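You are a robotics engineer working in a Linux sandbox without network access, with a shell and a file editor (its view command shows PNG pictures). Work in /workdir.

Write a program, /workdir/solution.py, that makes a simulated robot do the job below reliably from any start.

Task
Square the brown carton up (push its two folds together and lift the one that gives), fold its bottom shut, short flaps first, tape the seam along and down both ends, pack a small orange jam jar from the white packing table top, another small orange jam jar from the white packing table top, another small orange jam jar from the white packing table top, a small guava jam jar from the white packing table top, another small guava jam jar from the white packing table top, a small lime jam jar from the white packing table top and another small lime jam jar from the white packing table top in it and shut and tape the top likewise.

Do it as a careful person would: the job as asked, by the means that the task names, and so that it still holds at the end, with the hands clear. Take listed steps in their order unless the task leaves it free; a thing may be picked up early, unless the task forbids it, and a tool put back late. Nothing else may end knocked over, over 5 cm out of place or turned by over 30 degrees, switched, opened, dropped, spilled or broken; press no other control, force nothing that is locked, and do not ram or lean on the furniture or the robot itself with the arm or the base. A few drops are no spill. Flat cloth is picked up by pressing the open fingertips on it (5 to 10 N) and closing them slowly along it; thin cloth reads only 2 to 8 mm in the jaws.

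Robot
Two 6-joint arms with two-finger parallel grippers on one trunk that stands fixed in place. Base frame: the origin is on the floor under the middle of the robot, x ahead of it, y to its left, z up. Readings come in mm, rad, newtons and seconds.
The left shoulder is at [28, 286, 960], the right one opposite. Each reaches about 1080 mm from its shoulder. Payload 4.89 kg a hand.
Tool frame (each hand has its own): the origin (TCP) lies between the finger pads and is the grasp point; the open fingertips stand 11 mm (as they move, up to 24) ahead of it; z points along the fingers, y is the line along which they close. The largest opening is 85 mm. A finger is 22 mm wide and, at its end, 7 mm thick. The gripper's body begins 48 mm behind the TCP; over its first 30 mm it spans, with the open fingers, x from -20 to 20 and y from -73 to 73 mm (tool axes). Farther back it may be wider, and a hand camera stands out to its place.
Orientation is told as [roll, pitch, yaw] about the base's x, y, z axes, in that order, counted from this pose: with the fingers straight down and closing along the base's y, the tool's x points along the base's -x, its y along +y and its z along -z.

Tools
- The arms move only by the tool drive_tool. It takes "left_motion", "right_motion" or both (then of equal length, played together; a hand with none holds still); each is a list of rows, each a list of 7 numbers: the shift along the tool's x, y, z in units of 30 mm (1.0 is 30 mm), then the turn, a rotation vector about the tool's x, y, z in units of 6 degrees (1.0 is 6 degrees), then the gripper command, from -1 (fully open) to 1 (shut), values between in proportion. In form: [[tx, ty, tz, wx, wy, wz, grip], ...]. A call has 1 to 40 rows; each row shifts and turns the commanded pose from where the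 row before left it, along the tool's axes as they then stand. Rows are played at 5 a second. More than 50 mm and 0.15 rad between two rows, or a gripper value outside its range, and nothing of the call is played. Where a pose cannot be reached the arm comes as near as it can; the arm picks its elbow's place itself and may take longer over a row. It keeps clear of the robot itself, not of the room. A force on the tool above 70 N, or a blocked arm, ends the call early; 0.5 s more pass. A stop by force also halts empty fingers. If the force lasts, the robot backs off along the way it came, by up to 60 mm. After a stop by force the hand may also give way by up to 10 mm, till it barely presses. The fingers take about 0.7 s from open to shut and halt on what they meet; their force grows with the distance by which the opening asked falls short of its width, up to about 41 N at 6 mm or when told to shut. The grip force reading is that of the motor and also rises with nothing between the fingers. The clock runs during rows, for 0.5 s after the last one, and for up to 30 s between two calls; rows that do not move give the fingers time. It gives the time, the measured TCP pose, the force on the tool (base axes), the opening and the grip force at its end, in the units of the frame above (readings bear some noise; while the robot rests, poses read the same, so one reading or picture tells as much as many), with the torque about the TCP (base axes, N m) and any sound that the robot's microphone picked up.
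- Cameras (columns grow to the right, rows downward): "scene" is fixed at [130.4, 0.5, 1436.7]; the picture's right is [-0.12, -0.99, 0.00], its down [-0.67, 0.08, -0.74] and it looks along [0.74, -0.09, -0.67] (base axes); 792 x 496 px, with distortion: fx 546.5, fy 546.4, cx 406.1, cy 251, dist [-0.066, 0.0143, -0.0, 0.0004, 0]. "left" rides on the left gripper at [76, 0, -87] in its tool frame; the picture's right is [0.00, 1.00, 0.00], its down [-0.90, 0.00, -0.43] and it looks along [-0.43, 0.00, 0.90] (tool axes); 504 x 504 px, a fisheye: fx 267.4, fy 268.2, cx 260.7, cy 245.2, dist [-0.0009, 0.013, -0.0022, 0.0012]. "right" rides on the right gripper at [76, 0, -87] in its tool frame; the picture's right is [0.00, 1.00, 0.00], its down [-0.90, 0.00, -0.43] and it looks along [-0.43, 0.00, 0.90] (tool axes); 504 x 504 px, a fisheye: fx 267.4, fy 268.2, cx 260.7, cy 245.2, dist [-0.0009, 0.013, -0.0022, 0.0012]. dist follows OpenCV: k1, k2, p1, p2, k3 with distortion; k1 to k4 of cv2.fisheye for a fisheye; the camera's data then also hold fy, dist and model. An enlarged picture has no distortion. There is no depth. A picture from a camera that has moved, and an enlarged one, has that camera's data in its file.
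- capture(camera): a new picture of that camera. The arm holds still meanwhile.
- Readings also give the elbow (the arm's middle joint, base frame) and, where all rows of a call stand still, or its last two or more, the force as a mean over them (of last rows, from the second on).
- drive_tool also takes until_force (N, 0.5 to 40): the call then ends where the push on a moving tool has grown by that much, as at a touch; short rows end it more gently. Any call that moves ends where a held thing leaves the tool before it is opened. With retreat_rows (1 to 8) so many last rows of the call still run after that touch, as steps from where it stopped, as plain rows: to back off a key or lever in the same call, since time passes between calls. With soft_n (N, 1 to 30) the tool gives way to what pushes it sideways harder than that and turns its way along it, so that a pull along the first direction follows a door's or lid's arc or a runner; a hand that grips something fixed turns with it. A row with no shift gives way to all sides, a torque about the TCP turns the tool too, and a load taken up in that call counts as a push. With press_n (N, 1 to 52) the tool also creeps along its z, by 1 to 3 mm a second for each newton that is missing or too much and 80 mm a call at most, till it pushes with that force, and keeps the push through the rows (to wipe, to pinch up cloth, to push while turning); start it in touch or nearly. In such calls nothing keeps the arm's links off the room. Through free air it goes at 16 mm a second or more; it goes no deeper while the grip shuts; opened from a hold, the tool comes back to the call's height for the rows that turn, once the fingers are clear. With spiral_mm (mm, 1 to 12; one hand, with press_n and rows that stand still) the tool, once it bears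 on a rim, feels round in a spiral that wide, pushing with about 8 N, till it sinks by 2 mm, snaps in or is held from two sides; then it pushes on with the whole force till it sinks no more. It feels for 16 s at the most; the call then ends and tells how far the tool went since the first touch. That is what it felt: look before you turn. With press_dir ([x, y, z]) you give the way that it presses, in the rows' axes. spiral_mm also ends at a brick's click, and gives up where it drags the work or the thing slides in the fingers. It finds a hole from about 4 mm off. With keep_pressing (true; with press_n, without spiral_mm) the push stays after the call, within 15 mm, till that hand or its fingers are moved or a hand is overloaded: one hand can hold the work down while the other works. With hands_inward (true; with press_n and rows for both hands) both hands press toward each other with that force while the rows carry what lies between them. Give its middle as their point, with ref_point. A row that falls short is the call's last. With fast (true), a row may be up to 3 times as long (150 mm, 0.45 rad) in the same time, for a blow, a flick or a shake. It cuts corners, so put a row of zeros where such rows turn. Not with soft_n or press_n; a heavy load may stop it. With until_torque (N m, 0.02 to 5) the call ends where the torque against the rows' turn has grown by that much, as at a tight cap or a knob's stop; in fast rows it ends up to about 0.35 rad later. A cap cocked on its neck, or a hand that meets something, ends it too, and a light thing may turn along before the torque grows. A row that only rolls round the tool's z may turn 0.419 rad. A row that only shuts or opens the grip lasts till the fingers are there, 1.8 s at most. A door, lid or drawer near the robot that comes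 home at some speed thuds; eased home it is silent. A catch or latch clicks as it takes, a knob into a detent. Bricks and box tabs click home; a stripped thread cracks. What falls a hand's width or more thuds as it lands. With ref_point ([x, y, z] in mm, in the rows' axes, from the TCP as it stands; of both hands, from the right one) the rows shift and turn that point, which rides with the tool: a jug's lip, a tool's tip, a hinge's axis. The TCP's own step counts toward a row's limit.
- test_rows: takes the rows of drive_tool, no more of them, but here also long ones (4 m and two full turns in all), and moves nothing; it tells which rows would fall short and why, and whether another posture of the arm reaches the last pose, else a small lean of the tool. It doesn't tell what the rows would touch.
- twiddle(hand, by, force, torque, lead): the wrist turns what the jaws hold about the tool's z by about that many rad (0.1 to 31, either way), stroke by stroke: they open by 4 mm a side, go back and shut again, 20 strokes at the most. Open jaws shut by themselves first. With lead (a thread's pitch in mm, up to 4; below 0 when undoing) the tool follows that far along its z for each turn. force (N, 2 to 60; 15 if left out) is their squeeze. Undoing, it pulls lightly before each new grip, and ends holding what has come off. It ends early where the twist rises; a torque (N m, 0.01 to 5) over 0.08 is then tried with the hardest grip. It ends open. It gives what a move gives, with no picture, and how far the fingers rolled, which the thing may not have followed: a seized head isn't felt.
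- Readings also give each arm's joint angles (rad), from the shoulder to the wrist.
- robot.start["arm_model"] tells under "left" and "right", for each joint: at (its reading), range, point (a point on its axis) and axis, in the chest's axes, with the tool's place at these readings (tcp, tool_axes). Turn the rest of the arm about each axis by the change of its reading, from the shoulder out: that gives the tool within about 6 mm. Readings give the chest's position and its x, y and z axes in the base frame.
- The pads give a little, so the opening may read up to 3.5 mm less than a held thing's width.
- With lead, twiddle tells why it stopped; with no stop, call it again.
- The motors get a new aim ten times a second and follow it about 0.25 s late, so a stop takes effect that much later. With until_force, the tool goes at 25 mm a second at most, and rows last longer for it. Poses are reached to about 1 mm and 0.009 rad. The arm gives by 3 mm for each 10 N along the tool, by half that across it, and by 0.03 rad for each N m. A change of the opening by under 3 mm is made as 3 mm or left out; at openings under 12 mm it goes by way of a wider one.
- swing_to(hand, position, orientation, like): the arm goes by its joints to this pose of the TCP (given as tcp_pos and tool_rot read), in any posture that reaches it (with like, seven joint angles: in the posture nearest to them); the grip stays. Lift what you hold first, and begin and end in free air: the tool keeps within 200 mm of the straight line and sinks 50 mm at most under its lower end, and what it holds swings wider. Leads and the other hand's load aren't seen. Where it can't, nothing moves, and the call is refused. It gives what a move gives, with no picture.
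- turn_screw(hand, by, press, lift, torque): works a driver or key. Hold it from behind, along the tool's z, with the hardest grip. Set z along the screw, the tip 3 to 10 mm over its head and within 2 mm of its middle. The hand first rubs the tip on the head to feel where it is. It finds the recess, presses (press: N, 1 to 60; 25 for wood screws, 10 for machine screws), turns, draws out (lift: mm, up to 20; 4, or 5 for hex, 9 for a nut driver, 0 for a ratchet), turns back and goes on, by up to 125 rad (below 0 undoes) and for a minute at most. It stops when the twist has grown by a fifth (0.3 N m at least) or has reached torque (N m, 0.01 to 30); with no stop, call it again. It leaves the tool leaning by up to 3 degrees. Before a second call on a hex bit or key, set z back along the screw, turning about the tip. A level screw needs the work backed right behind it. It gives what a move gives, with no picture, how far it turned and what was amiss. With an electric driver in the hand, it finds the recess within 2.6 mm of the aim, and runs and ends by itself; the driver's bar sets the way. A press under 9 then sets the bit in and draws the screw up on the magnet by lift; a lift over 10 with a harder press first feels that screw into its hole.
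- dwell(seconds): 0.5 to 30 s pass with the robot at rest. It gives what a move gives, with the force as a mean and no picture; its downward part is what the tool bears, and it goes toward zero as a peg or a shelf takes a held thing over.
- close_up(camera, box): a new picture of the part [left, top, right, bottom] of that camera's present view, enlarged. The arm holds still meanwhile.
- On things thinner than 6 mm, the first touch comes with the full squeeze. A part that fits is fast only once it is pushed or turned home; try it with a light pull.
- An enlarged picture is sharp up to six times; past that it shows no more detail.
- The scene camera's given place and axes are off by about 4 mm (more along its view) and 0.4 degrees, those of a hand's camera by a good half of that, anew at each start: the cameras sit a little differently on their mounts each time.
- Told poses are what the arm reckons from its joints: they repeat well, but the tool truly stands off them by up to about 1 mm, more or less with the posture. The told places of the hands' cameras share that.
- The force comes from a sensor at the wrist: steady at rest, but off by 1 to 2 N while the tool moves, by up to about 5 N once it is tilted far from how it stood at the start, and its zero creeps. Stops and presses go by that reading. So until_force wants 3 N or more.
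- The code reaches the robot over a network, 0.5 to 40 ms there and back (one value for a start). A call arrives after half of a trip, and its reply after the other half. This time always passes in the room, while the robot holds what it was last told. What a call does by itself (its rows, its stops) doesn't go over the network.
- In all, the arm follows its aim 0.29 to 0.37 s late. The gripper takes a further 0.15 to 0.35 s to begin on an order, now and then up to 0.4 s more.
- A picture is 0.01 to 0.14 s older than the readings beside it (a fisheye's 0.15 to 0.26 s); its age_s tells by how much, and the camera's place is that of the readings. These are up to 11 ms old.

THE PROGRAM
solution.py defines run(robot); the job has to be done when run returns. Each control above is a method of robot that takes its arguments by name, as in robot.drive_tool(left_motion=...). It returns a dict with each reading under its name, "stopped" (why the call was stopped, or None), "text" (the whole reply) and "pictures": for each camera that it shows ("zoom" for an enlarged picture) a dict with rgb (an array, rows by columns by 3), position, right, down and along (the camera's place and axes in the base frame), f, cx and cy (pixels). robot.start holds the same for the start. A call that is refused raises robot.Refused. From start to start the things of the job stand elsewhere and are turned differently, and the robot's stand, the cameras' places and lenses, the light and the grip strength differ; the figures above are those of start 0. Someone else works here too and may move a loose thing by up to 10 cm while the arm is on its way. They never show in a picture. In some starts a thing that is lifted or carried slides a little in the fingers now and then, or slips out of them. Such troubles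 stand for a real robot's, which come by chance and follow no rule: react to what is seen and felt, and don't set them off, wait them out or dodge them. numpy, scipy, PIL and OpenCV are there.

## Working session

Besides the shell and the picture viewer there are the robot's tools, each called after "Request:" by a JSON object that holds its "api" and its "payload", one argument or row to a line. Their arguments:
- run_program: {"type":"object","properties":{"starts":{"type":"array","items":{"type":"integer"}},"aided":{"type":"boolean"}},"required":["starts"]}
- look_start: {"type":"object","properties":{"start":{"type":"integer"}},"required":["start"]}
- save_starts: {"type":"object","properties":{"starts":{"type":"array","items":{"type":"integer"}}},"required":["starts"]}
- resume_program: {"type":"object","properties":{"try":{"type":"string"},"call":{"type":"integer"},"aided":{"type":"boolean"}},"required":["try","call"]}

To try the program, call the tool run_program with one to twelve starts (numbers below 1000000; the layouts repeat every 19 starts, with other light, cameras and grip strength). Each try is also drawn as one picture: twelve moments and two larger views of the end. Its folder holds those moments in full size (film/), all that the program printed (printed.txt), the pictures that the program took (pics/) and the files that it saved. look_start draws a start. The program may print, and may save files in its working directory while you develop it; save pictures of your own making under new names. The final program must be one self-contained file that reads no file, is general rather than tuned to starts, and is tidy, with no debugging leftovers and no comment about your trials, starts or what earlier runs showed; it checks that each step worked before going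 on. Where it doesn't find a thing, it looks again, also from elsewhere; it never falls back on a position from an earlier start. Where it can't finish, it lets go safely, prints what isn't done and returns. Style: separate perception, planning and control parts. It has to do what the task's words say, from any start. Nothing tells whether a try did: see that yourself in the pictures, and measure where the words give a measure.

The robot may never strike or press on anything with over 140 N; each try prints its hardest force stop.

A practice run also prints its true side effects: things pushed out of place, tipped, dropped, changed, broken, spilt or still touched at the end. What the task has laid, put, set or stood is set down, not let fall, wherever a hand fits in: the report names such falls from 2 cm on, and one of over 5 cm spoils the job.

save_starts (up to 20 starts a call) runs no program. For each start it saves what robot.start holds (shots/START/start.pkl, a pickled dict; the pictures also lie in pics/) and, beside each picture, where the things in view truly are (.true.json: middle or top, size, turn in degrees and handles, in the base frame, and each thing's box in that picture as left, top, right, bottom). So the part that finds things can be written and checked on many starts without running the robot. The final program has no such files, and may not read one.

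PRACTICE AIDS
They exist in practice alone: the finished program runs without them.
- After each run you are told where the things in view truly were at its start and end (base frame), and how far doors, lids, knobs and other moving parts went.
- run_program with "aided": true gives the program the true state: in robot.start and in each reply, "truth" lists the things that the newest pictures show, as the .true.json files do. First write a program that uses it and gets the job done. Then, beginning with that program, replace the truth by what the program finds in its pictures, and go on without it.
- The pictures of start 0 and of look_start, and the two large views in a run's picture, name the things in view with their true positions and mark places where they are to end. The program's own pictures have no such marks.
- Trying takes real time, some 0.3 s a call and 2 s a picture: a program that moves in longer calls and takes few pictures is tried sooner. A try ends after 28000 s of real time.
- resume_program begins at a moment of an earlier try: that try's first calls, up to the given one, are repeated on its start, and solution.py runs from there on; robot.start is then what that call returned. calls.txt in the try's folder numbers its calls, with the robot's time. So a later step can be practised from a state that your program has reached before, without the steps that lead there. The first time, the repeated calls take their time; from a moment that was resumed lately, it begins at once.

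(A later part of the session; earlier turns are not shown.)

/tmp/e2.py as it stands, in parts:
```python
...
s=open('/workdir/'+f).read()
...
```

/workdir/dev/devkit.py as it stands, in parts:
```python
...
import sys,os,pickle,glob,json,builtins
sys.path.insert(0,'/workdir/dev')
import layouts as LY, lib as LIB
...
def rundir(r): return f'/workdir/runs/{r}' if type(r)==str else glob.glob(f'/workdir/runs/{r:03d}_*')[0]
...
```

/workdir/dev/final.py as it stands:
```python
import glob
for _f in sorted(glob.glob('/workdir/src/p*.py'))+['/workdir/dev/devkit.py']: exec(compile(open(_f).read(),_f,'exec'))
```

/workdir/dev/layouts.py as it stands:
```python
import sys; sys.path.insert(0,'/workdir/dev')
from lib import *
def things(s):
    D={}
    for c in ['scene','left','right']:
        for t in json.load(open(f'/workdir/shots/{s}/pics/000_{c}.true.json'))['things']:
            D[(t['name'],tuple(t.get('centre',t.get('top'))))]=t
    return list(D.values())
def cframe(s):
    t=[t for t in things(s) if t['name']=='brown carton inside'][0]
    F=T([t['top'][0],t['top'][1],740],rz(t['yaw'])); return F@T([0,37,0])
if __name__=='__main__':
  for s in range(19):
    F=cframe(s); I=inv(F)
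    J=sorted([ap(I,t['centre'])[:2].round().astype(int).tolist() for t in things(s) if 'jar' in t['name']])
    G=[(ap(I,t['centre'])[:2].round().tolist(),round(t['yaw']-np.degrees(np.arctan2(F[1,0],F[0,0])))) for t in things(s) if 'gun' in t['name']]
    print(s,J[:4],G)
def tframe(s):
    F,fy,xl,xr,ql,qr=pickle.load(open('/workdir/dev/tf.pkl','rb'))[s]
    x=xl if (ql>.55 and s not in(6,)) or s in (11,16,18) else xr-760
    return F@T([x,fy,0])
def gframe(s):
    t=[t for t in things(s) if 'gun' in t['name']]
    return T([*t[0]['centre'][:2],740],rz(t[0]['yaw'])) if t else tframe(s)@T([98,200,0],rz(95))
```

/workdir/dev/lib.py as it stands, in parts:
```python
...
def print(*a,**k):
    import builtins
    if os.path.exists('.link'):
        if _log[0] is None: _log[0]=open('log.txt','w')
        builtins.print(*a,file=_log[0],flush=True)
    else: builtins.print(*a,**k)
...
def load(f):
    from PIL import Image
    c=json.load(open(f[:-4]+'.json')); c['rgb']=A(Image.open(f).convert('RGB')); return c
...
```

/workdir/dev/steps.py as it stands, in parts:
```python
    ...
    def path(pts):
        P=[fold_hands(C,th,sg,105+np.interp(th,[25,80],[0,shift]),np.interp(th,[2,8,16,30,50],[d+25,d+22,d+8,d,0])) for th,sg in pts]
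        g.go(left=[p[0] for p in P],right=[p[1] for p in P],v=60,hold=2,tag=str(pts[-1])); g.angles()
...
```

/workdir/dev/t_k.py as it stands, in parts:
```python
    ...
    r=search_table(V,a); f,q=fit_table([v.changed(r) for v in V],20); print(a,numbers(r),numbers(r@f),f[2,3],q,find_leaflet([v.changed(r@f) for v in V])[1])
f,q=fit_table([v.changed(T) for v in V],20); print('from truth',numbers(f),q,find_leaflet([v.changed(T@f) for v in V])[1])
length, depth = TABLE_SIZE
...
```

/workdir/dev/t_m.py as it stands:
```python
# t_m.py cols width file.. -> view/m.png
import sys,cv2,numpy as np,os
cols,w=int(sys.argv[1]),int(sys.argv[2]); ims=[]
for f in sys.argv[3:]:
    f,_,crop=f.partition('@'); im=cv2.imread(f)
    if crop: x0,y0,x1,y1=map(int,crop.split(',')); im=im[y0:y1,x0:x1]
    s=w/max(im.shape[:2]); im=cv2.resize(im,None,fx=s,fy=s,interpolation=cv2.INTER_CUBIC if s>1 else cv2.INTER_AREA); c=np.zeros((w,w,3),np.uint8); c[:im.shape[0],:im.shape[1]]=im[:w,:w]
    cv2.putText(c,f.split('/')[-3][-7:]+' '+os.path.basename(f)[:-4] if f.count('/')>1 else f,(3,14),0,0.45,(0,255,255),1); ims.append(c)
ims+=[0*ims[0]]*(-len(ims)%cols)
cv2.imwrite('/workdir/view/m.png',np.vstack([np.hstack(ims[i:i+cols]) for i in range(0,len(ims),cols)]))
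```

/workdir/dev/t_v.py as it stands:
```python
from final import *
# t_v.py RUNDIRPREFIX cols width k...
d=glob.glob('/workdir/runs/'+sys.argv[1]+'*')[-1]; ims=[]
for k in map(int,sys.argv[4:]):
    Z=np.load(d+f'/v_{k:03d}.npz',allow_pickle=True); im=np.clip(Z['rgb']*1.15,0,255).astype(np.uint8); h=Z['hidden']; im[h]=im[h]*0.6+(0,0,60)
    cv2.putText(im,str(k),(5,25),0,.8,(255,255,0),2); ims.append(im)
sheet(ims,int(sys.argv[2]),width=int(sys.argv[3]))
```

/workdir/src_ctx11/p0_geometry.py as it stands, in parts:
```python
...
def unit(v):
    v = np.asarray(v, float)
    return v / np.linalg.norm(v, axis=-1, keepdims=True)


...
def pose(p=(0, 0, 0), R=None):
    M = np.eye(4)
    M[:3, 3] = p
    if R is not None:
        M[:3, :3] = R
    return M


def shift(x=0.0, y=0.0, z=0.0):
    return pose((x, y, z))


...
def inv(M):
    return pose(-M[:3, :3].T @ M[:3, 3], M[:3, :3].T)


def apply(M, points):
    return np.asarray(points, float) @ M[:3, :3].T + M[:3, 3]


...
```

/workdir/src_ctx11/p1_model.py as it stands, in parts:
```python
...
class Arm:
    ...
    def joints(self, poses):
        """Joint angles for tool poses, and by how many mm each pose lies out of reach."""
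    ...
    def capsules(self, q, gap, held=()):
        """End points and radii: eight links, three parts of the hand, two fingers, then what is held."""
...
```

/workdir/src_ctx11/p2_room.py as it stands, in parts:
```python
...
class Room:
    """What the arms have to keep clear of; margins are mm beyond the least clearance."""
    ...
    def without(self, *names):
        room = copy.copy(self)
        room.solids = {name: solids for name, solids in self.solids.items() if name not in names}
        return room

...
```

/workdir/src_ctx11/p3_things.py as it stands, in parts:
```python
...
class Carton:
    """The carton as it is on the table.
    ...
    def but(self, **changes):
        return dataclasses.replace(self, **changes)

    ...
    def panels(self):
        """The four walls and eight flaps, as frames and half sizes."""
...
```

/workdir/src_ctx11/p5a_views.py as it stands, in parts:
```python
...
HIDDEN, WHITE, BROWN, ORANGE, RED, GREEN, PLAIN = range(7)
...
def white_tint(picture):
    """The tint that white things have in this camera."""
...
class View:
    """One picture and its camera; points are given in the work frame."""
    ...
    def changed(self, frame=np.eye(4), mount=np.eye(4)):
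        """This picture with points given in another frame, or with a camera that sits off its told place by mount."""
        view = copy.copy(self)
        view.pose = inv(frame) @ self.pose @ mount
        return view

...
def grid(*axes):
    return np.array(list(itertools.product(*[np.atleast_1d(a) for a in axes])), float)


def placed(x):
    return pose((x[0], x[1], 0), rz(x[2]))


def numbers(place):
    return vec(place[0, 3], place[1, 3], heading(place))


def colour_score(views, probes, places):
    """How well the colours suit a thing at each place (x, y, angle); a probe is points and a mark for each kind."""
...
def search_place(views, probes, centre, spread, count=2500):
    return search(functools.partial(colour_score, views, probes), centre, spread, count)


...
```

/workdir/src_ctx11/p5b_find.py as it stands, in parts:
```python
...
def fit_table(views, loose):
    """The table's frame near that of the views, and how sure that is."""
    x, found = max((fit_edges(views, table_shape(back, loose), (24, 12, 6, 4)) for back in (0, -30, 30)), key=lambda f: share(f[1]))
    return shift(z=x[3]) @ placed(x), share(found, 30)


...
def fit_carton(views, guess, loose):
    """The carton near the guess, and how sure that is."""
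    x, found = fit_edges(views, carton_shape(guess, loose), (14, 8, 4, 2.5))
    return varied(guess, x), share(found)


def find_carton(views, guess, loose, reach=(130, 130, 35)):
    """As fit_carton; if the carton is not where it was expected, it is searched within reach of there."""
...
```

View /workdir/view/m.png

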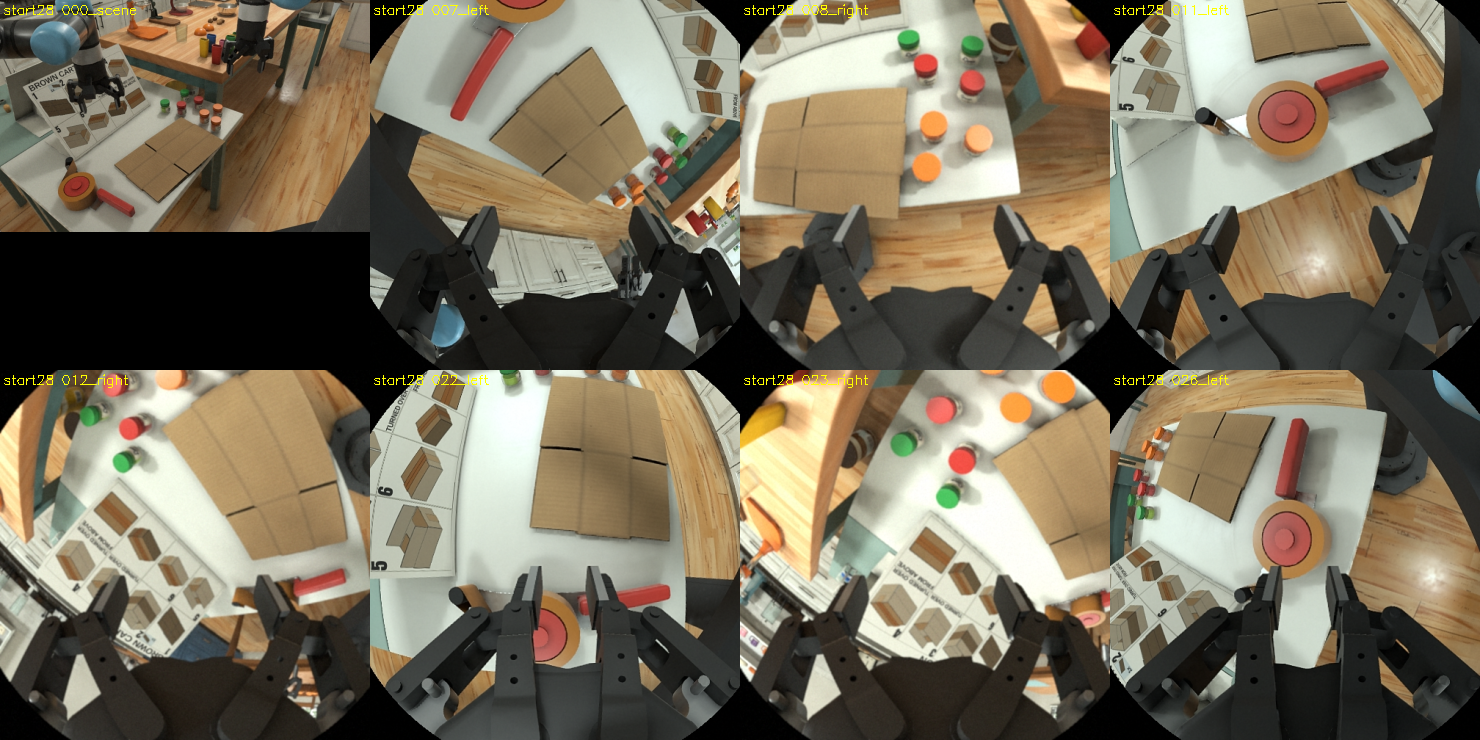

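```bash
cd /workdir; cat >> dev/devkit.py <<'E'

class PicRun:
    """views of an unaided run, from its pics/ folder (hand poses from the cameras' data)"""
    def __init__(s,run):
        s.d=rundir(run); s.files=sorted(glob.glob(s.d+'/pics/*.png')); s.start=int(s.d.split('start')[-1])
        s.whites={f.split('_')[-1][:-4]:white_tint(s.pic(f)) for f in s.files if '/000_' in f}
    def pic(s,f):
        p=json.load(open(f[:-4]+'.json')); p['rgb']=cv2.imread(f)[...,::-1].copy(); return p
    def tool(s,f):
        p=json.load(open(f[:-4]+'.json')); C=pose(p['position'],np.c_[p['right'],p['down'],p['along']])
        return C@inv(pose((76,0,-87),np.c_[[0,1,0],unit([-.9,0,-.43]),unit([-.43,0,.9])]))
    def ids(s): return [(int(os.path.basename(f)[:3]),f.split('_')[-1][:-4]) for f in s.files]
    def view(s,k,frame,cam=None,gap=85,mount=np.eye(4)):
        f=[f for f in s.files if os.path.basename(f).startswith(f'{k:03d}_{cam or ""}')][0]; cam=f.split('_')[-1][:-4]
        v=View(cam,s.pic(f),frame,s.whites[cam]).changed(mount=mount); room=Room(inv(frame)@shift(0,0,960))
        for h,arm in room.arms.items():
            g=[g for g in s.files if g.endswith(h+'.png') and abs(int(os.path.basename(g)[:3])-k)<=1]
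            if not g: continue
            ends,radii=arm.capsules(arm.joints([inv(frame)@s.tool(g[-1])])[0],gap); parts=[8,11,12] if h==cam else slice(None)
            v=v.without(zip(ends[0,parts],radii[parts]+(4 if h==cam else 8)))
        v.id=k; return v
E
cat > /tmp/t1.py <<'E'
import sys; sys.path.insert(0,'/workdir/dev')
from final import *
R=PicRun('053_start28'); F=LY.tframe(9); print(numbers(inv(F)@LY.cframe(9)))
for ks,gap in (((3,4,7,8,11,12),85),((11,12,22,23),30),((22,23,26,27),30)):
    V=[R.view(k,F,gap=gap if k>20 else 85) for k in ks]
    fr,q=fit_table(V,0.01); print('table',numbers(fr),q); V=[v.changed(fr) for v in V]
    g=Carton(pose((300,180,0)),None,2)
    c,q=find_carton(V,g,(1.5,1,1,1,1),(170,130,45)); print(numbers(c.place),q, 'first fit',fit_carton(V,g,(1.5,1,1,1,1))[1])
    home=g.but(place=np.eye(4)).panels(); points=np.vstack([apply(frame,grid(0,(-0.9,0,0.9),(-0.85,0.85))*half) for frame,half in home])
    pr=[(points,{BROWN:.3,ORANGE:.1,WHITE:-1})]; x=search_place(V,pr,numbers(g.place),(170,130,45)); t=numbers(inv(F@fr)@LY.cframe(9))
    print('search',x,np.round(100*colour_score(V,pr,np.array([x,t]))),'from truth',fit_carton(V,g.but(place=placed(t)),(1.5,1,1,1,1))[1])
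E
export OMP_NUM_THREADS=1 OPENBLAS_NUM_THREADS=1; python /tmp/t1.py; cat src/p3_things.py | sed -n 1,110p
```

```text
[336. 135.  -8.]
table [10.4  8.5 -0.1] 0.5638629283489096
[319.8  82.5  -8.9] 0.3488372093023256 first fit 0.13157894736842105
search [320.5  83.7  -8.6] [29. 27.] from truth 0.6772277227722773
table [15.7  4.  -0.1] 0.5279503105590062
[317.5  90.8  -6.5] 0.3474025974025974 first fit 0.13569321533923304
search [315.5  86.7  -8. ] [29. 28.] from truth 0.6464968152866242
table [13.1  3.7  0.1] 0.6567796610169492
[321.2 100.8  -7.9] 0.3756218905472637 first fit 0.19090909090909092
search [322.6  91.1  -6.1] [30. 28.] from truth 0.6657381615598886


# ----------------------------------------------------------------------------
# The shapes of the things
# ----------------------------------------------------------------------------

LONG, WIDE, CARD = 210.0, 140.0, 3.5
FLAP_END = 114.0                      # from the middle of the walls to the edge of a straight flap
HINGE = 39.0                          # from the middle of the walls to a short flap's hinge
LID = HINGE + 5.75                    # from the middle of the walls to the outside of the shut long flaps
FLAPS = {'near': (0, 106.75, 0, 72.0), 'far': (180, 106.75, 0, 72.0),       # heading, distance, height, length
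         'right': (90, 71.75, 4, 71.0), 'left': (-90, 71.75, 4, 71.0)}
JAR_RADIUS, JAR_HEIGHT = 21.5, 52.0
JAR_LYING = pose((-JAR_HEIGHT / 2, 0, JAR_RADIUS), ry(90))
JAR_ORDER = ['orange'] * 3 + ['guava'] * 2 + ['lime'] * 2
JAR_SLOTS = [(76, 0, 90), (-76, 0, 90), (44, 40, 0), (-44, 40, 0), (0, 0, 0),     # x, y, the jaws' closing line
             (44, -40, 0), (-44, -40, 0)]
TABLE_SIZE, TABLE_BOARD = (760.0, 600.0), 22.0
LEAFLET_SLOPE = unit((0, 136, 264))

GUN_GRIPS = [pose((-45, -17.8, 33), ry(-tilt) @ DOWN @ rz(180)) for tilt in (35, 20)]       # the firmer one first
GUN_ROLLER, ROLLER_RADIUS = vec(141.5, -50.4, 29), 12.0
GUN_PARTS = [((-140, -18, 29), (-30, -18, 29), 18), ((36, 11, 29), (36, 11, 29), 55), ((90, -30, 29), (135, -45, 29), 26)]


def hinge(top, flap):
    """A flap's hinge frame (x inward, z up); top lies between the upper short hinges, x along the seam."""
    angle, distance, height, _ = FLAPS[flap]
    return top @ pose((0, 0, height), rz(angle)) @ shift(-distance)


def outline(low, high):
    """Points along the twelve edges of a box."""
    grid = np.array(list(itertools.product(*[np.linspace(a, b, int((b - a) / 22) + 2) for a, b in zip(low, high)])))
    return grid[(np.isclose(grid, low) | np.isclose(grid, high)).sum(1) >= 2]


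OUTSIDE = vec(LONG / 2 + CARD, WIDE / 2 + CARD)
FLAT_OUTLINE = outline((-LONG / 2, -FLAP_END, 0), (LONG / 2 + WIDE, FLAP_END, 12))
TUBE_OUTLINE = outline((-OUTSIDE[0] - 6, -FLAP_END, -OUTSIDE[1]), (OUTSIDE[0] + 6, FLAP_END, OUTSIDE[1]))
BOX_OUTLINE = outline((*-OUTSIDE, -FLAP_END), (*OUTSIDE, LID))


def unknown_solids():
    """All that may stand on or beside a table, before anything has been found."""
    return [Solid(np.eye(4), (200, -2000, -700), (2000, 2000, 275))]


def table_solids():
    return [Solid(np.eye(4), (-20, -10, -80), (TABLE_SIZE[0] + 20, TABLE_SIZE[1], 0))]


def surroundings():
    """Space past the table's back and its far corner, where furniture may stand."""
    return [Solid(np.eye(4), (TABLE_SIZE[0] + 15, 110, -700), (2000, 2000, 170)),
            Solid(np.eye(4), (TABLE_SIZE[0] + 55, 150, -700), (2000, 2000, 255)),
            Solid(np.eye(4), (-1000, TABLE_SIZE[1] - 20, -700), (2000, 2000, 275))]


def leaflet_solids(foot):
    """The standing leaflet; foot lies in the middle of its front edge."""
    return [Solid(foot, (-216, -5, 0), (216, 200, 268), [(np.cross((1, 0, 0), LEAFLET_SLOPE), vec(0, -5, 0))])]


def gun_solids(gun):
    return [Solid(gun, (-155, -30, 0), (-15, -5, 48)), Solid(gun, (-16, -42, 0), (90, 64, 58)),
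            Solid(gun, (90, -64, 0), (155, -10, 58))]


def jar_solids(places):
    corners = [rz(angle)[0] for angle in range(45, 360, 90)]
    return [Solid(shift(*p[:2]), (-JAR_RADIUS, -JAR_RADIUS, 0), (JAR_RADIUS, JAR_RADIUS, JAR_HEIGHT),
                  [(n, JAR_RADIUS * n) for n in corners]) for p in places]


def carried(frame, parts):
    """Capsules given in a thing's frame, as seen from the tool that holds it at frame."""
    return [(apply(inv(frame), a), apply(inv(frame), b), r) for a, b, r in parts]


SHUT, STRAIGHT = (90.0,) * 4, (0.0,) * 4


@dataclasses.dataclass(frozen=True, eq=False)
class Carton:
    """The carton as it is on the table.

    It lies on a long wall, with place under that wall, while pitch is None; else place lies under its middle and
    it is tipped by pitch. The angles of the flaps at its two ends are in the order of FLAPS."""

    place: np.ndarray
    pitch: float = 0.0
    corner: float = 90.0
    upper: tuple = STRAIGHT
    lower: tuple = STRAIGHT

    def but(self, **changes):
        return dataclasses.replace(self, **changes)

    @property
    def middle(self):
        """The frame of its middle: x along the long walls, z toward the upper end."""
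        if self.pitch is None:
            return self.place @ pose((WIDE / 2 * cos(self.corner), 0, CARD + WIDE / 2 * sin(self.corner)), rx(90))
        height = OUTSIDE[0] if self.pitch else LID if self.lower == SHUT else FLAP_END
        return self.place @ pose((0, 0, height), ry(self.pitch))

    @property
    def lying(self):
        """The frame of its middle, with y toward the lower end."""
```

```bash
cd /workdir; grep -n "class DevScene" -A32 dev/devkit.py | cut -c1-330; for s in 8 0; do sed -n '1,/^== 1 /p' runs/052_start$s/log.txt | grep -v '^\[' | cut -c1-230; done
```

```text
84:class DevScene(Scene):
85-    def view(s,camera,picture=None):
86-        v=Scene.view(s,camera,picture); g=s.hands
87-        for t in g.truth or []: s.T[t['name'] if 'jar' not in t['name'] else (t['name'],tuple(t['centre']))]=t
88-        p=picture or g.last['pictures'][camera]; k=len(glob.glob('v_*.npz'))+s.first
89-        v.id=k; np.savez_compressed(f'v_{k:03d}.npz',meta=np.array(dict(cam=camera,call=g.n,frame=g.frame,white=s.whites[camera],mount=s.mounts[camera],p={a:b for a,b in p.items() if a!='rgb'},truth=g.truth,carton=s.carton and dataclasses.asdict(s.carton),gun=s.gun,jars=s.jars,leaflet=s.leaflet,tools={h:g.pose(h) for h in HAN
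90-        return v
91-    def see_carton(s,views,guesses,loose):
92-        F=[find_carton(views,g,loose) for g in guesses]; k=int(np.argmax([f[1] for f in F])); c,sure=F[k]; expected=guesses[k]
93-        if sure>=s.SURE: s.update(carton=c)
94-        pickle.dump((dataclasses.asdict(expected),loose,[v.id for v in views],s.T),open(f'c_{views[-1].id:03d}.pkl','wb'))
95-        log(f'   carton v{views[-1].id} q{sure:.2f}',*([[round(f[1],2) for f in F]] if len(F)>1 else []),numbers(c.place),'moved',numbers(inv(expected.place)@c.place),f'c{c.corner:.1f}',vec(*c.upper),'|',carton_error(c,s.T,s.hands.frame)); s.T={}
96-        return sure>=s.SURE
97-    def see_loose_jar(s,view,near,reach):
98-        f=Scene.see_loose_jar(s,view,near,reach); log(f'   loose v{view.id}',None if f is None else (f[:3,3],f[:3,2])); return f
99-    def survey(s,views,loose):
100-        d=Scene.survey(s,views,loose); I=inv(s.hands.frame)
101-        log('   survey',d,'frame',s.hands.frame[:3,3],f'{heading(s.hands.frame):.1f}','leaflet',numbers(s.leaflet),'flat',numbers(s.carton.place),carton_error(s.carton,s.T,s.hands.frame),'gun',s.gun_error())
102-        return d
103-    def calibrate(s,views):
104-        r=Scene.calibrate(s,views); log('   mounts',*[f'{c} {M[:3,3]} {np.round(np.degrees(rotvec(M[:3,:3]))*100)}' for c,M in s.mounts.items()]); return r
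105-    def carton_stayed(s,views):
106-        c,sure=fit_carton(views,s.carton,(1,2,2,2,2)); r=Scene.carton_stayed(s,views); log(f'   stayed v{views[-1].id} {r} q{sure:.2f} d{apart(c.place,s.carton.place):.1f}'); return r
107-    def find_table(s,views):
108-        f,sure=find_table(views); log(f'   table q{sure:.2f}',numbers(s.hands.frame@f))
109-        if sure>=s.SURE: s.reframe(f,views)
110-        return sure>=s.SURE
111-    def gun_error(s):
112-        t=s.T.get('red tape gun'); return t and numbers(inv(pose(t['centre'],rz(t['yaw'])))@s.hands.frame@s.gun)
113-    def see_gun(s,views,*a):
114-        r=Scene.see_gun(s,views,*a); log(f'   gun v{views[-1].id}',r,*([] if s.gun is None else [numbers(s.gun),'err',s.gun_error()])); return r
115-    def see_jars(s,views):
116-        n=len(s.jars); old=[p for _,p in s.jars]; seen=Scene.see_jars(s,views); J=[(t['name'].split()[1],apply(inv(s.hands.frame),t['centre'])) for t in s.hands.truth or [] if 'jar' in t['name']]+[(t['name'].split()[1],apply(inv(s.hands.frame),t['centre'])) for k,t in s.T.items() if type(k)==tuple]
== 0 find the things @call 0 t=0
   table q0.81 [177.7  63.4 -89.8]
   jars v4 0->7 seen o1 l2 g3 l2 o3 o4 g4
   survey ['gun'] frame [177.7  63.4 733.3] -89.8 leaflet [380.  422.2   0.6] flat [303.  211.4   0.1] err [ 3.7 -9.3 -0.9] max 12.7 bw=178 rw=2 gun [-1.5 -2.9 -0.8]
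   jars v6 0->7 seen o2 o2 o3 g3 g3 l3 l3
   survey [] frame [204.7  62.5 734.5] -89.6 leaflet [379.9 395.3   0.1] flat [301.8 183.2  -0.3] err [ 2.9 -5.  -0.2] max 6.5 bw=178 lw=2 rw=2 gun [-1.8 -2.6 -1.8]
   jars v8 0->7 seen o2 o2 o3 g3 g3 l3 l3
   survey [] frame [207.6  63.6 733.4] -89.8 leaflet [380.6 392.1   0.9] flat [302.7 180.6  -0.2] err [ 3.2 -5.4  0.5] max 7.7 bw=178 lw=2 rw=2 gun [-1.  -2.5 -1.7]
   plan feel the table r gun 10
   jars v8 0->7 seen o2 o4 o4 g5 g2 l6 l3
   survey [] frame [211.2  67.2 739.7] -90.1 leaflet [381.1 392.6   0.7] flat [305.1 178.8   0.2] err [ 3.2 -2.2  0.5] max 5.4 bw=178 lw=2 rw=2 gun [-0.4 -0.3 -1. ]
   mounts left [0.9 0.3 1.3] [12. -8. 45.] right [ 1.5  1.6 -3.2] [-18. -11.  21.] scene [-0.4 -0.4 -5. ] [ 0. 22. 12.]
   jars v8 0->7 seen o2 o2 o2 g2 g3 l3 l3
   survey [] frame [210.5  66.5 739.7] -90.2 leaflet [381.4 394.3  -0.1] flat [302.7 178.4   0. ] err [ 1.6 -0.2  2.2] max 3.0 bw=178 lw=2 rw=2 gun [-1.   0.8 -0.1]
== 1 square the carton up @call 16 t=53
== 0 find the things @call 0 t=0
   table q0.87 [348.  231.1 -45.2]
   jars v4 0->2 seen o3 o9
   survey ['jars'] frame [347.1 231.8 734.9] -45.1 leaflet [506.5 358.1  -1.9] flat [308.9 164.2   5.3] err [-2.4 -4.5  1.3] max 6.1 lw=2 gun [0.7 1.3 0.1]
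   jars v6 0->7 seen o3 o5 o4 g5 g6 l6 l6
   survey [] frame [347.2 232.3 734.4] -45.1 leaflet [508.2 357.8  -1.5] flat [309.6 166.4   5.8] err [-1.8 -3.7 -1.4] max 6.3 bw=178 lw=2 gun [ 2.4  1.  -0.1]
   jars v8 0->7 seen o3 o4 o3 g4 g5 l5 l5
   survey [] frame [348.1 230.9 735.7] -45.1 leaflet [503.9 358.7  -2.2] flat [307.1 165.4   5. ] err [-2.8 -3.   0.4] max 5.3 bw=178 lw=2 gun [ 2.3  0.6 -0.4]
   plan feel the table l gun 16
   jars v8 0->7 seen o1 o2 o2 g2 g1 l2 l1
   survey [] frame [349.6 232.7 740.2] -45.4 leaflet [504.3 360.7  -1.7] flat [307.7 163.4   5.4] err [-1.7 -1.1  1.2] max 3.4 bw=178 lw=2 gun [ 1.7  0.5 -0.1]
   mounts left [1.9 1.1 1.7] [  7. -13.  -5.] right [-2.2  0.9 -1.2] [-34.  17.   3.] scene [-0.6 -1.2  2. ] [-14. -13.  23.]
   jars v8 0->7 seen o3 o3 o3 g4 g3 l4 l5
   survey [] frame [349.9 233.1 740.2] -45.3 leaflet [506.1 357.5  -0.8] flat [308.  163.6   5.6] err [-1.7 -0.7 -0.2] max 2.4 bw=178 lw=2 gun [1.  0.6 0.1]
== 1 square the carton up @call 15 t=46
```

```bash
cd /workdir; cat src/p6_control.py src/p6b_mover.py
```

```text
# ----------------------------------------------------------------------------
# Control: rows for the two arms
# ----------------------------------------------------------------------------

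class Stopped(Trouble):
    """A motion ended before its last row."""


class Dropped(Trouble):
    """A held thing has left the hand."""


class Hands:
    """Drives both arms; poses are given in the work frame."""

    RATE, LONGEST, WIDEST, MOST_ROWS = 5.0, 48.0, 0.145, 40

    def __init__(self, robot):
        self.robot, self.reply, self.frame = robot, robot.start, np.eye(4)
        self.command = {h: self.measured(h) for h in HANDS}
        self.opening = dict.fromkeys(HANDS, 85.0)
        self.held, self.lost, self.heard = {}, {}, ''          # the shape of what a hand holds; where it lost a thing

    def measured(self, hand):
        turned = Rotation.from_euler('xyz', self.reply[hand + '_tool_rot']).as_matrix()
        return pose(self.reply[hand + '_tcp_pos'], turned @ DOWN)

    def pose(self, hand):
        return inv(self.frame) @ self.measured(hand)

    def aim(self, hand):
        return inv(self.frame) @ self.command[hand]

    def force(self, hand):
        return self.frame[:3, :3].T @ self.reply[hand + '_contact_force']

    def gap(self, hand):
        return self.reply[hand + '_finger_gap']

    def chest(self):
        return inv(self.frame) @ pose(self.reply['chest position'], np.transpose(self.reply['chest axes']))

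    def call(self, control, **arguments):
        try:
            reply = getattr(self.robot, control)(**arguments)
        except self.robot.Refused as refusal:
            raise Stopped(f'a call was refused ({refusal})') from refusal
        if 'left_tcp_pos' in reply:
            self.reply = reply
        self.heard += ' '.join(line for line in reply['text'].splitlines() if line.startswith('heard'))
        return reply

    def settle(self, hands):
        """In free air a hand stands where it was sent; if not, the account of its aim is set right."""
        for h in hands:
            if np.linalg.norm((self.measured(h) - self.command[h]) * (100, 100, 100, 1)) > 2.5:
                self.command[h] = self.measured(h)

    def grip(self, gaps, rows=1):
        self.opening.update(gaps)
        self.call('drive_tool', **{h + '_motion': [self.row(h, np.eye(4))] * rows for h in gaps})

    def take(self, hand, widths, parts=()):
        """Shut the fingers; tells whether they hold something between these widths."""
        self.grip({hand: 0}, 2)
        if widths[0] < self.gap(hand) < widths[1]:
            self.held[hand] = parts
        return hand in self.held

    def release(self, hand, gap):
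        self.held.pop(hand, None)
        self.grip({hand: gap}, 2)

    def drop(self, hand):
        del self.held[hand]
        self.lost[hand] = self.pose(hand)[:3, 3]
        raise Dropped(f'the {hand} hand has lost what it held')

    def row(self, hand, step):
        grip = float(np.clip(1 - 2 * self.opening[hand] / 85, -1, 1))
        return [*map(float, step[:3, 3] / 30), *map(float, np.degrees(rotvec(step[:3, :3])) / 6), grip]

    def length(self, a, b, speed, spin):
        """How many rows the step from pose a to pose b takes."""
        return max(np.linalg.norm(a[:3, 3] - b[:3, 3]) / min(speed / self.RATE, self.LONGEST),
                   np.linalg.norm(rotvec(a[:3, :3].T @ b[:3, :3])) / min(np.radians(spin) / self.RATE, self.WIDEST))

    def move(self, paths, speed=150.0, spin=40.0, rest=0, guard=None, **options):
        """Go through the waypoints, all hands in step; tells whether a touch that was asked for ended it.

        With guard, nothing is to be touched: a push of so many newtons stops the hands."""
        if guard and self.move(paths, speed, spin, rest, until_force=guard):
            raise Stopped('a hand has met something')
        if guard:
            return False
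        paths = {h: np.reshape(p, (-1, 4, 4)) for h, p in paths.items()}
        rows = {h: [self.aim(h)] for h in paths}
        for i in range(max(map(len, paths.values()))):
            steps = {h: (rows[h][-1], p[min(i, len(p) - 1)]) for h, p in paths.items()}
            count = max(1, int(np.ceil(max(self.length(a, b, speed, spin) for a, b in steps.values()) - 1e-6)))
            for h, (a, b) in steps.items():
                rows[h] += [blend(a, b, (j + 1) / count) for j in range(count)]
        return self.drive({h: r + [r[-1]] * rest for h, r in rows.items()}, **options)

    def follow(self, paths, speed=240.0, spin=42.0):
        """Run along finely sampled paths in as few rows as the pace allows."""
        count = len(next(iter(paths.values())))
        at = np.cumsum([0] + [1e-6 + max(self.length(p[i], p[i + 1], speed, spin) for p in paths.values())
                              for i in range(count - 1)])
        marks = np.interp(np.linspace(0, at[-1], int(at[-1] / 0.97) + 2)[1:], at, np.arange(count))
        index = np.minimum(marks.astype(int), count - 2)
        self.move({h: [blend(p[i], p[i + 1], m - i) for i, m in zip(index, marks)] for h, p in paths.items()}, speed, spin, 2)

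    def drive(self, poses, **options):
        count = len(next(iter(poses.values()))) - 1
        for first in range(0, count, self.MOST_ROWS):
            last = min(first + self.MOST_ROWS, count)
            rows = {h + '_motion': [self.row(h, inv(p[i]) @ p[i + 1]) for i in range(first, last)] for h, p in poses.items()}
            reply = self.call('drive_tool', **rows, **options)
            stopped = reply['stopped'] or 'a pose was out of reach' * ('out of reach' in reply['text'])
            touched = 'until_force' in options and 'as was asked' in stopped
            if stopped:
                self.command = {h: self.measured(h) for h in HANDS}
            for h, p in poses.items():
                if touched or not stopped:
                    self.command[h] = self.frame @ (self.nearest(p[first:last + 1], self.pose(h)) if touched else p[last])
            for h in self.held:
                if self.gap(h) < 1 or f'({h} hand): the held thing left' in stopped:
                    self.drop(h)
            if touched:
                return True
            if 'the held thing left' in stopped:
                done = first + int(re.search(r'row (\d+)', stopped)[1])
                return self.move({h: p[done:] for h, p in poses.items()}, 240, 42, **options)
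            if stopped:
                raise Stopped(stopped)
        return False

    @staticmethod
    def nearest(poses, reached):
        """The pose on a path that lies nearest to the one reached."""
        line = [blend(a, b, s) for a, b in zip(poses, poses[1:]) for s in np.linspace(0, 1, 11)]
        return min(line, key=lambda M: np.linalg.norm((M - reached) * (60, 60, 60, 1)))

    def reaches(self, plan):
        """Whether the robot itself finds the plan's poses in reach from here."""
        count = len(next(iter(plan.frames.values())))
        index = np.unique(np.linspace(0, count - 1, self.MOST_ROWS).round().astype(int))
        rows = {h + '_motion': [self.row(h, inv(a) @ b) for a, b in zip([self.aim(h), *p[index]], p[index])]
                for h, p in plan.frames.items()}
        return 'fall short' not in self.call('test_rows', **rows)['text']

    def play(self, plan, *names):
        """Play a plan's strokes of these names, or all after its start."""
        touched = False
        for name, paths, pace in plan.strokes[1:]:
            if name in names or not names:
                touched = self.move(paths, **pace)
        return touched


# ----------------------------------------------------------------------------
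# Control: moving through free air
# ----------------------------------------------------------------------------

class Mover:
    """Chooses among a step's variants and brings the hands to their start."""

    LEAST = -6.0

    def __init__(self, hands, room):
        self.hands, self.room = hands, room

    def joints(self, hand, at=None):
        return self.room.arms[hand].joints([self.hands.aim(hand) if at is None else at])[0][0]

    def others(self):
        return {h: (self.joints(h), self.hands.gap(h)) for h in HANDS}

    def choose(self, plans, what, busy=False):
        """The best variant; a hand that has no part in it makes way, unless it is busy."""
        plan, margin = self.room.best(plans, others=self.others())
        if margin < self.room.AMPLE and not busy and len(plan.gaps) == 1:
            alone, free = self.room.best(plans)
            if free > margin + 1:
                self.make_way(alone)
                plan, margin = self.room.best(plans, others=self.others())
        if margin < self.LEAST:
            raise Trouble(f'there is no room to {what}')
        return plan

    def park(self, hand, joints):
        joints = np.r_[joints[:5], self.joints(hand)[5] / 2][None]
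        if self.room.margins({hand: joints}, {hand: 85}, self.hands.held, (), self.others())[0] < 0:
            raise Stopped('there is no room to park a hand')
        self.travel({hand: self.room.arms[hand].chain(joints)[0][0]})

    def make_way(self, plan):
        """Park the hand that has no part in this plan clear of it; if the other one bars its way, that goes first."""
        idle = OTHER[next(iter(plan.gaps))]
        parked = self.room.parking(plan)[0] if len(plan.gaps) == 1 else Arm.PARKINGS[1]
        try:
            self.park(idle, parked)
        except Stopped:
            self.park(OTHER[idle], Arm.PARKINGS[2])
            self.park(idle, parked)

    def travel(self, poses, gaps=None):
        """Go to these poses through free air, and set the openings on the way; if stopped, go by another way."""
        gaps = gaps or {}
        widest = {h: max(self.hands.gap(h), gaps.get(h, 0)) for h in HANDS}
        for attempt in range(3):
            start, goal = {h: self.joints(h) for h in poses}, {h: self.joints(h, M) for h, M in poses.items()}
            way = Route(self.room, start, goal, widest, self.hands.held, self.others()).find(attempt)
            if way is None:
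                break
            self.hands.opening.update(gaps)
            with contextlib.suppress(Stopped):
                self.hands.follow({h: [*self.room.arms[h].chain(way[:-1, i])[0], poses[h]] for i, h in enumerate(poses)})
                return self.hands.settle(poses)
        raise Stopped('there is no free way for the arms')

    def withdraw(self):
        """After a mishap: draw both hands back from whatever they were at, as far as nothing is in the way."""
        for h in HANDS:
            if self.room.margins({h: self.joints(h)[None]}, {h: self.hands.gap(h)}, self.hands.held)[0] < 20:
                back = self.hands.pose(h) @ shift(z=-30)
                with contextlib.suppress(Stopped):
                    self.hands.move({h: [shift(z=8) @ back, shift(z=70) @ back]}, guard=12)

    def begin(self, plans, what, busy=False):
        """Bring the hands to the start of the best variant that is in reach, and return it."""
        plans, cleared = list(plans), busy
        for _ in range(min(len(plans), 4)):
            plan = self.choose(plans, what, busy)
            gaps = {h: gap for h, gap in plan.gaps.items() if h not in self.hands.held}
            with contextlib.suppress(Stopped):
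                try:
                    self.travel(plan.start, gaps)
                except Stopped:
                    if cleared:
                        raise
                    cleared = True
                    self.make_way(plan)
                    self.travel(plan.start, gaps)
                if self.hands.reaches(plan):
                    return plan
            plans.remove(plan)
        raise Trouble(f'the arms do not reach to {what}')

    def look(self, targets, roll=0, distance=340.0):
        """Bring these hands to where their cameras see these points, rolled by about that much from now."""
        poses, others = {}, {h: state for h, state in self.others().items() if h not in targets}
        for h, target in targets.items():
            plans = look_plans(h, target, self.room.arms[h].place, self.hands.aim(h) @ turn(rz(roll)), distance)
            for plan in plans:
                plan.held = self.hands.held
            plan, margin = self.room.best(plans, others=others)
            if margin > 0:
                poses[h] = plan.start[h]
                others = {**others, h: (self.joints(h, poses[h]), 85)}
        if poses:
            with contextlib.suppress(Stopped):
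                self.travel(poses)
```

```bash
cd /workdir; cat > dev/t_pk.py <<'E'
# t_pk.py RUN -> lists right-camera pictures taken straight down, with the tool's place
import sys; sys.path.insert(0,'/workdir/dev')
from final import *
for run in sys.argv[1:]:
    R=PicRun(run); F=LY.tframe(R.start%19); out=[]
    for f in R.files:
        k=int(os.path.basename(f)[:3])
        if f.endswith('right.png') and k>150:
            T=inv(F)@R.tool(f); out.append(f'{k}:{"D" if T[2,2]<-.99 else ""}({T[0,3]:.0f},{T[1,3]:.0f},{T[2,3]:.0f})')
    print(run,' '.join(out))
E
export OMP_NUM_THREADS=1 OPENBLAS_NUM_THREADS=1; python dev/t_pk.py 053_start22 053_start25 053_start31 053_start36
```

```text
053_start22 153:(601,100,165) 164:(503,-20,299) 168:(548,86,160) 178:(367,6,263) 183:(551,95,104) 193:(267,-34,263) 198:(308,29,206) 205:(319,51,301) 209:(345,113,210) 216:(268,-35,263) 219:D(587,63,125) 231:D(292,184,227) 239:D(291,184,228) 242:D(633,94,126) 253:D(306,33,229) 260:D(307,27,227) 263:D(693,117,124) 275:D(255,149,226) 282:D(257,147,227) 286:(594,220,117) 300:D(590,201,125) 311:D(265,60,227) 318:D(264,61,226) 321:(665,178,115) 336:D(680,171,124) 347:D(300,111,222) 354:D(301,107,221) 357:(579,288,104) 372:D(591,200,124) 382:D(336,156,224) 389:D(338,156,223) 393:(658,265,89) 407:D(590,200,126) 418:D(345,69,228) 425:D(347,68,226) 428:(412,13,263) 430:(451,-33,219) 432:(665,73,218) 434:(447,99,218) 438:(337,-55,182) 499:(274,14,289)
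053_start25 152:(485,137,162) 163:(471,-38,300) 167:(531,73,158) 177:(336,-0,263) 182:(533,84,104) 192:(262,-31,262) 197:(334,31,206) 204:(324,50,301) 208:(356,121,209) 215:(261,-30,262) 218:D(581,46,125) 220:(483,-64,218) 224:D(525,59,124) 235:D(291,182,227) 243:D(291,182,228) 246:D(614,127,125) 257:D(331,35,227) 264:D(334,32,228) 267:D(690,93,125) 278:D(260,139,228) 285:D(263,140,228) 289:(686,160,115) 303:D(695,158,125) 313:(348,-80,225) 315:(647,-28,179) 318:D(690,154,125) 329:D(285,56,227) 336:D(287,56,228) 339:(599,207,115) 354:D(604,189,124) 364:D(313,108,224) 372:D(316,110,223) 375:(673,235,105) 391:D(634,188,126) 401:D(341,161,229) 408:D(344,162,227) 411:(623,275,103) 426:D(545,219,124) 436:D(364,77,227) 444:D(366,77,225) 447:(412,-2,262) 449:(454,-41,218) 451:(663,53,217) 453:(448,77,218) 457:(377,-47,179) 520:(275,20,289)
053_start31 169:(295,47,358) 173:(470,177,174) 184:(305,2,326) 188:(501,93,165) 198:(305,1,262) 204:(501,84,98) 214:(405,23,262) 218:(328,57,205) 225:(318,74,300) 229:(351,145,210) 236:(255,-6,262) 239:D(611,72,124) 251:D(288,207,227) 259:D(286,207,227) 262:D(701,76,125) 272:D(327,60,228) 280:D(326,58,229) 283:D(591,157,126) 294:D(257,164,229) 301:D(259,166,229) 304:D(578,222,125) 315:D(280,80,228) 322:D(280,79,228) 326:D(702,177,125) 336:D(308,132,225) 343:D(311,134,223) 346:(587,275,116) 361:D(567,255,125) 371:D(335,186,226) 379:D(336,187,225) 382:(405,22,263) 384:(430,72,218) 386:(652,59,219) 388:(440,81,218) 391:(683,272,117) 406:D(657,226,126) 416:D(359,103,228) 424:D(358,101,227) 428:(369,-24,178) 489:(269,43,290)
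053_start36 163:(385,-65,305) 168:(557,97,166) 179:(367,58,354) 183:(537,87,158) 193:(352,7,264) 198:(542,98,105) 208:(277,-29,263) 213:(327,31,206) 220:(334,53,301) 224:(364,115,210) 231:(277,-31,263) 234:D(618,64,126) 246:D(311,186,228) 254:D(309,187,227) 257:D(598,139,124) 267:D(326,35,227) 275:D(325,35,228) 278:D(713,102,126) 289:D(273,151,228) 296:D(274,149,229) 299:(583,204,117) 314:D(610,173,125) 324:D(283,62,228) 332:D(282,63,229) 335:(706,191,118) 349:D(700,144,126) 352:(738,55,247) 355:D(700,143,126) 365:D(319,111,225) 372:D(322,112,224) 376:(610,276,104) 390:D(550,203,125) 401:D(354,159,228) 408:D(357,158,224) 411:(426,9,262) 413:(456,53,217) 415:(678,72,218) 417:(461,96,217) 420:(692,265,73) 435:D(639,173,124) 445:D(364,71,226) 453:D(364,70,225) 457:(354,-55,179) 520:(287,20,290)
```

```bash
cd /workdir; R=runs/053_start; rm -f view/m.png; C=@110,120,410,420; python dev/t_m.py 4 360 ${R}22/pics/425_right.png$C ${R}25/pics/444_right.png$C ${R}31/pics/379_right.png$C ${R}36/pics/408_right.png$C ${R}22/pics/428_right.png ${R}25/pics/447_right.png ${R}31/pics/382_right.png ${R}36/pics/411_right.png
```

```text
(no output)
```

View /workdir/view/m.png

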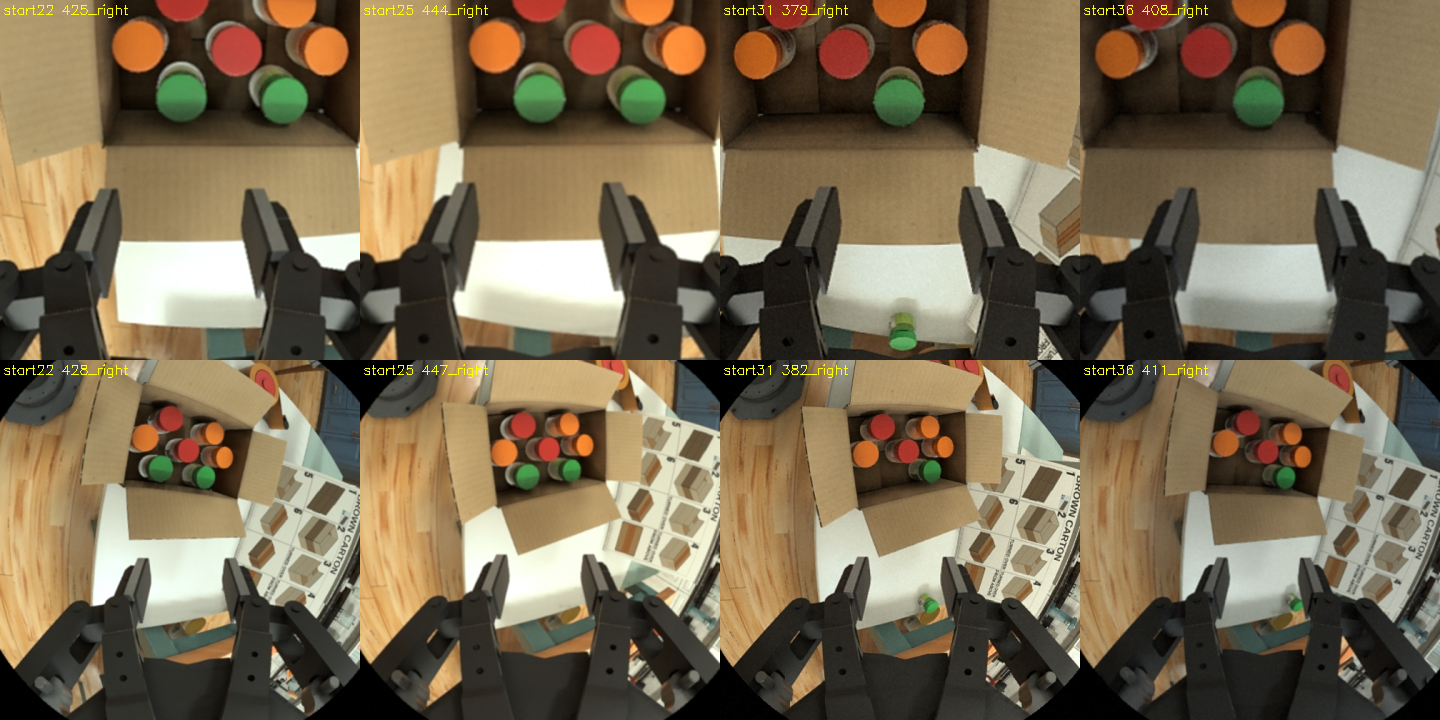

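```bash
cd /workdir; sed -n '/^== 7 /,/^== 8 /p' runs/052_start16/log.txt | cut -c1-190 | head -60
```

```text
== 7 pack jar 2 (orange) @call 197 t=430
   plan take a jar r jars 49
[198]  R 585,241,125 f-0,0,-0 g64 
   jars v58 6->6 seen o1 o2 g2 l2
[201]  R 586,239,125 f0,0,-0 g64 
[202] reach R 586,239,87 f-0,-0,0 g64 
[203] reach R 586,239,55 f1,-0,-0 g64 
[204] grip R 586,239,55 f0,0,-0 g40 
[205] lift R 585,239,130 f-0,-0,-1 g40 
   plan pack a jar r lim3 67
[206]  R 325,208,227 f0,-0,-1 g40 
[208]  L 99,274,237 f-1,0,-1 g0 
   carton v59 q0.89 [280.4 268.5 125.7] moved [-1.   0.2 -0. ] c88.7 [-53.3 -55.2 -51.1 -49. ] | err [-1.4  0.8 -0.4] max 2.7 btf=-51 ftf=-52 ltf=-52 rtf=-52
   jars v59 5->5 seen g2 l2
   jar in hand v60 q0.90 [-4.8 -0.8  2.8] [-1.  15.5 -0. ]
RETRY the jar has turned in the hand ['pack:360', 'measure_jar:420']
   plan set a jar aside r jars 19
[212]  R 514,233,128 f-0,0,-1 g40 
[214] lower R 514,233,128 f0,0,-1 g40 
[215] set R 515,231,58 f-0,0,0 g40 stopped in row 3 (right hand): TOUCH
[216] grip R 515,232,58 f-0,-0,0 g49 
[217] leave R 522,236,127 f-0,0,-1 g49 
[218]  L 99,274,237 f-1,0,-2 g0 R 423,231,263 f-0,0,-1 g49 
   carton v63 q0.82 [279.7 268.8 125.9] moved [0.6 0.4 0.2] c89.3 [-50.3 -53.4 -51.  -50.9] | err [-0.8  1.2 -0.4] max 1.7 btf=-51 ftf=-52 ltf=-52 rtf=-52
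   plan take a jar r carton 31
[221]  R 499,223,125 f-0,0,-0 g64 
   jars v64 6->6 seen o3
[224]  R 497,224,126 f0,-0,-0 g64 
[225] reach R 497,224,88 f-0,0,-0 g64 
[226] reach R 497,224,55 f0,-0,0 g64 
[227] grip R 497,224,55 f0,0,0 g40 
[228] lift R 497,224,131 f-0,-0,-1 g40 
   plan pack a jar r lim3 67
[229]  R 324,208,228 f-0,-0,-2 g40 
[231]  L 98,275,237 f-1,2,-1 g0 
   carton v65 q0.88 [280.5 268.5 125.7] moved [-0.7 -0.4 -0.2] c88.8 [-51.4 -55.9 -51.1 -48.9] | err [-1.5  0.9 -0.4] max 2.7 btf=-51 ftf=-52 ltf=-52 rtf=-52
   jars v65 5->5 seen g2 l2
   jar in hand v66 q0.86 [-6.2 -1.  -2.5] [-0.6 14.8 -0. ]
RETRY the jar has turned in the hand ['pack:360', 'measure_jar:420']
   plan set a jar aside r jars 19
[235]  R 516,233,133 f-0,0,-1 g40 
[237] lower R 516,233,133 f-0,0,-1 g40 
[238] set R 516,233,64 f0,1,1 g40 stopped in row 3 (right hand): TOUCH
[239] grip R 516,233,64 f-0,0,-0 g49 
[240] leave R 523,237,132 f-0,0,-0 g49 
[241]  L 99,273,237 f-0,1,-2 g0 R 422,231,264 f0,-0,-1 g49 
   carton v69 q0.84 [279.7 268.8 125.9] moved [0.8 0.5 0.1] c89.4 [-50.6 -53.8 -50.8 -50.9] | err [-0.7  1.3 -0.4] max 1.6 btf=-51 ftf=-52 ltf=-52 rtf=-52
   plan take a jar r carton 31
[244]  R 499,220,125 f-0,-0,-0 g64 
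   jars v70 6->6 seen o2
[247]  R 498,221,126 f0,-0,-0 g64 
[248] reach R 498,221,88 f-0,-0,-0 g64 
[249] reach R 498,221,56 f0,-0,-1 g64 
[250] grip R 498,221,56 f0,0,-0 g40 
[251] lift R 498,222,131 f0,-1,-1 g40 
   plan pack a jar r lim3 67
[252]  R 324,208,228 f0,0,-1 g40 
[254]  L 99,274,237 f-1,1,-2 g0 
   carton v71 q0.87 [280.6 268.3 125.7] moved [-1.  -0.5 -0.1] c88.8 [-51.7 -56.7 -50.6 -48.9] | err [-1.7  0.9 -0.4] max 2.9 btf=-51 ftf=-52 ltf=-52 rtf=-52
   jars v71 5->5 seen g1 l2
```

```bash
cd /workdir; rm -f view/m.png; python dev/t_v.py 052_start16 4 360 56 58 60 66
```

```text
(no output)
```

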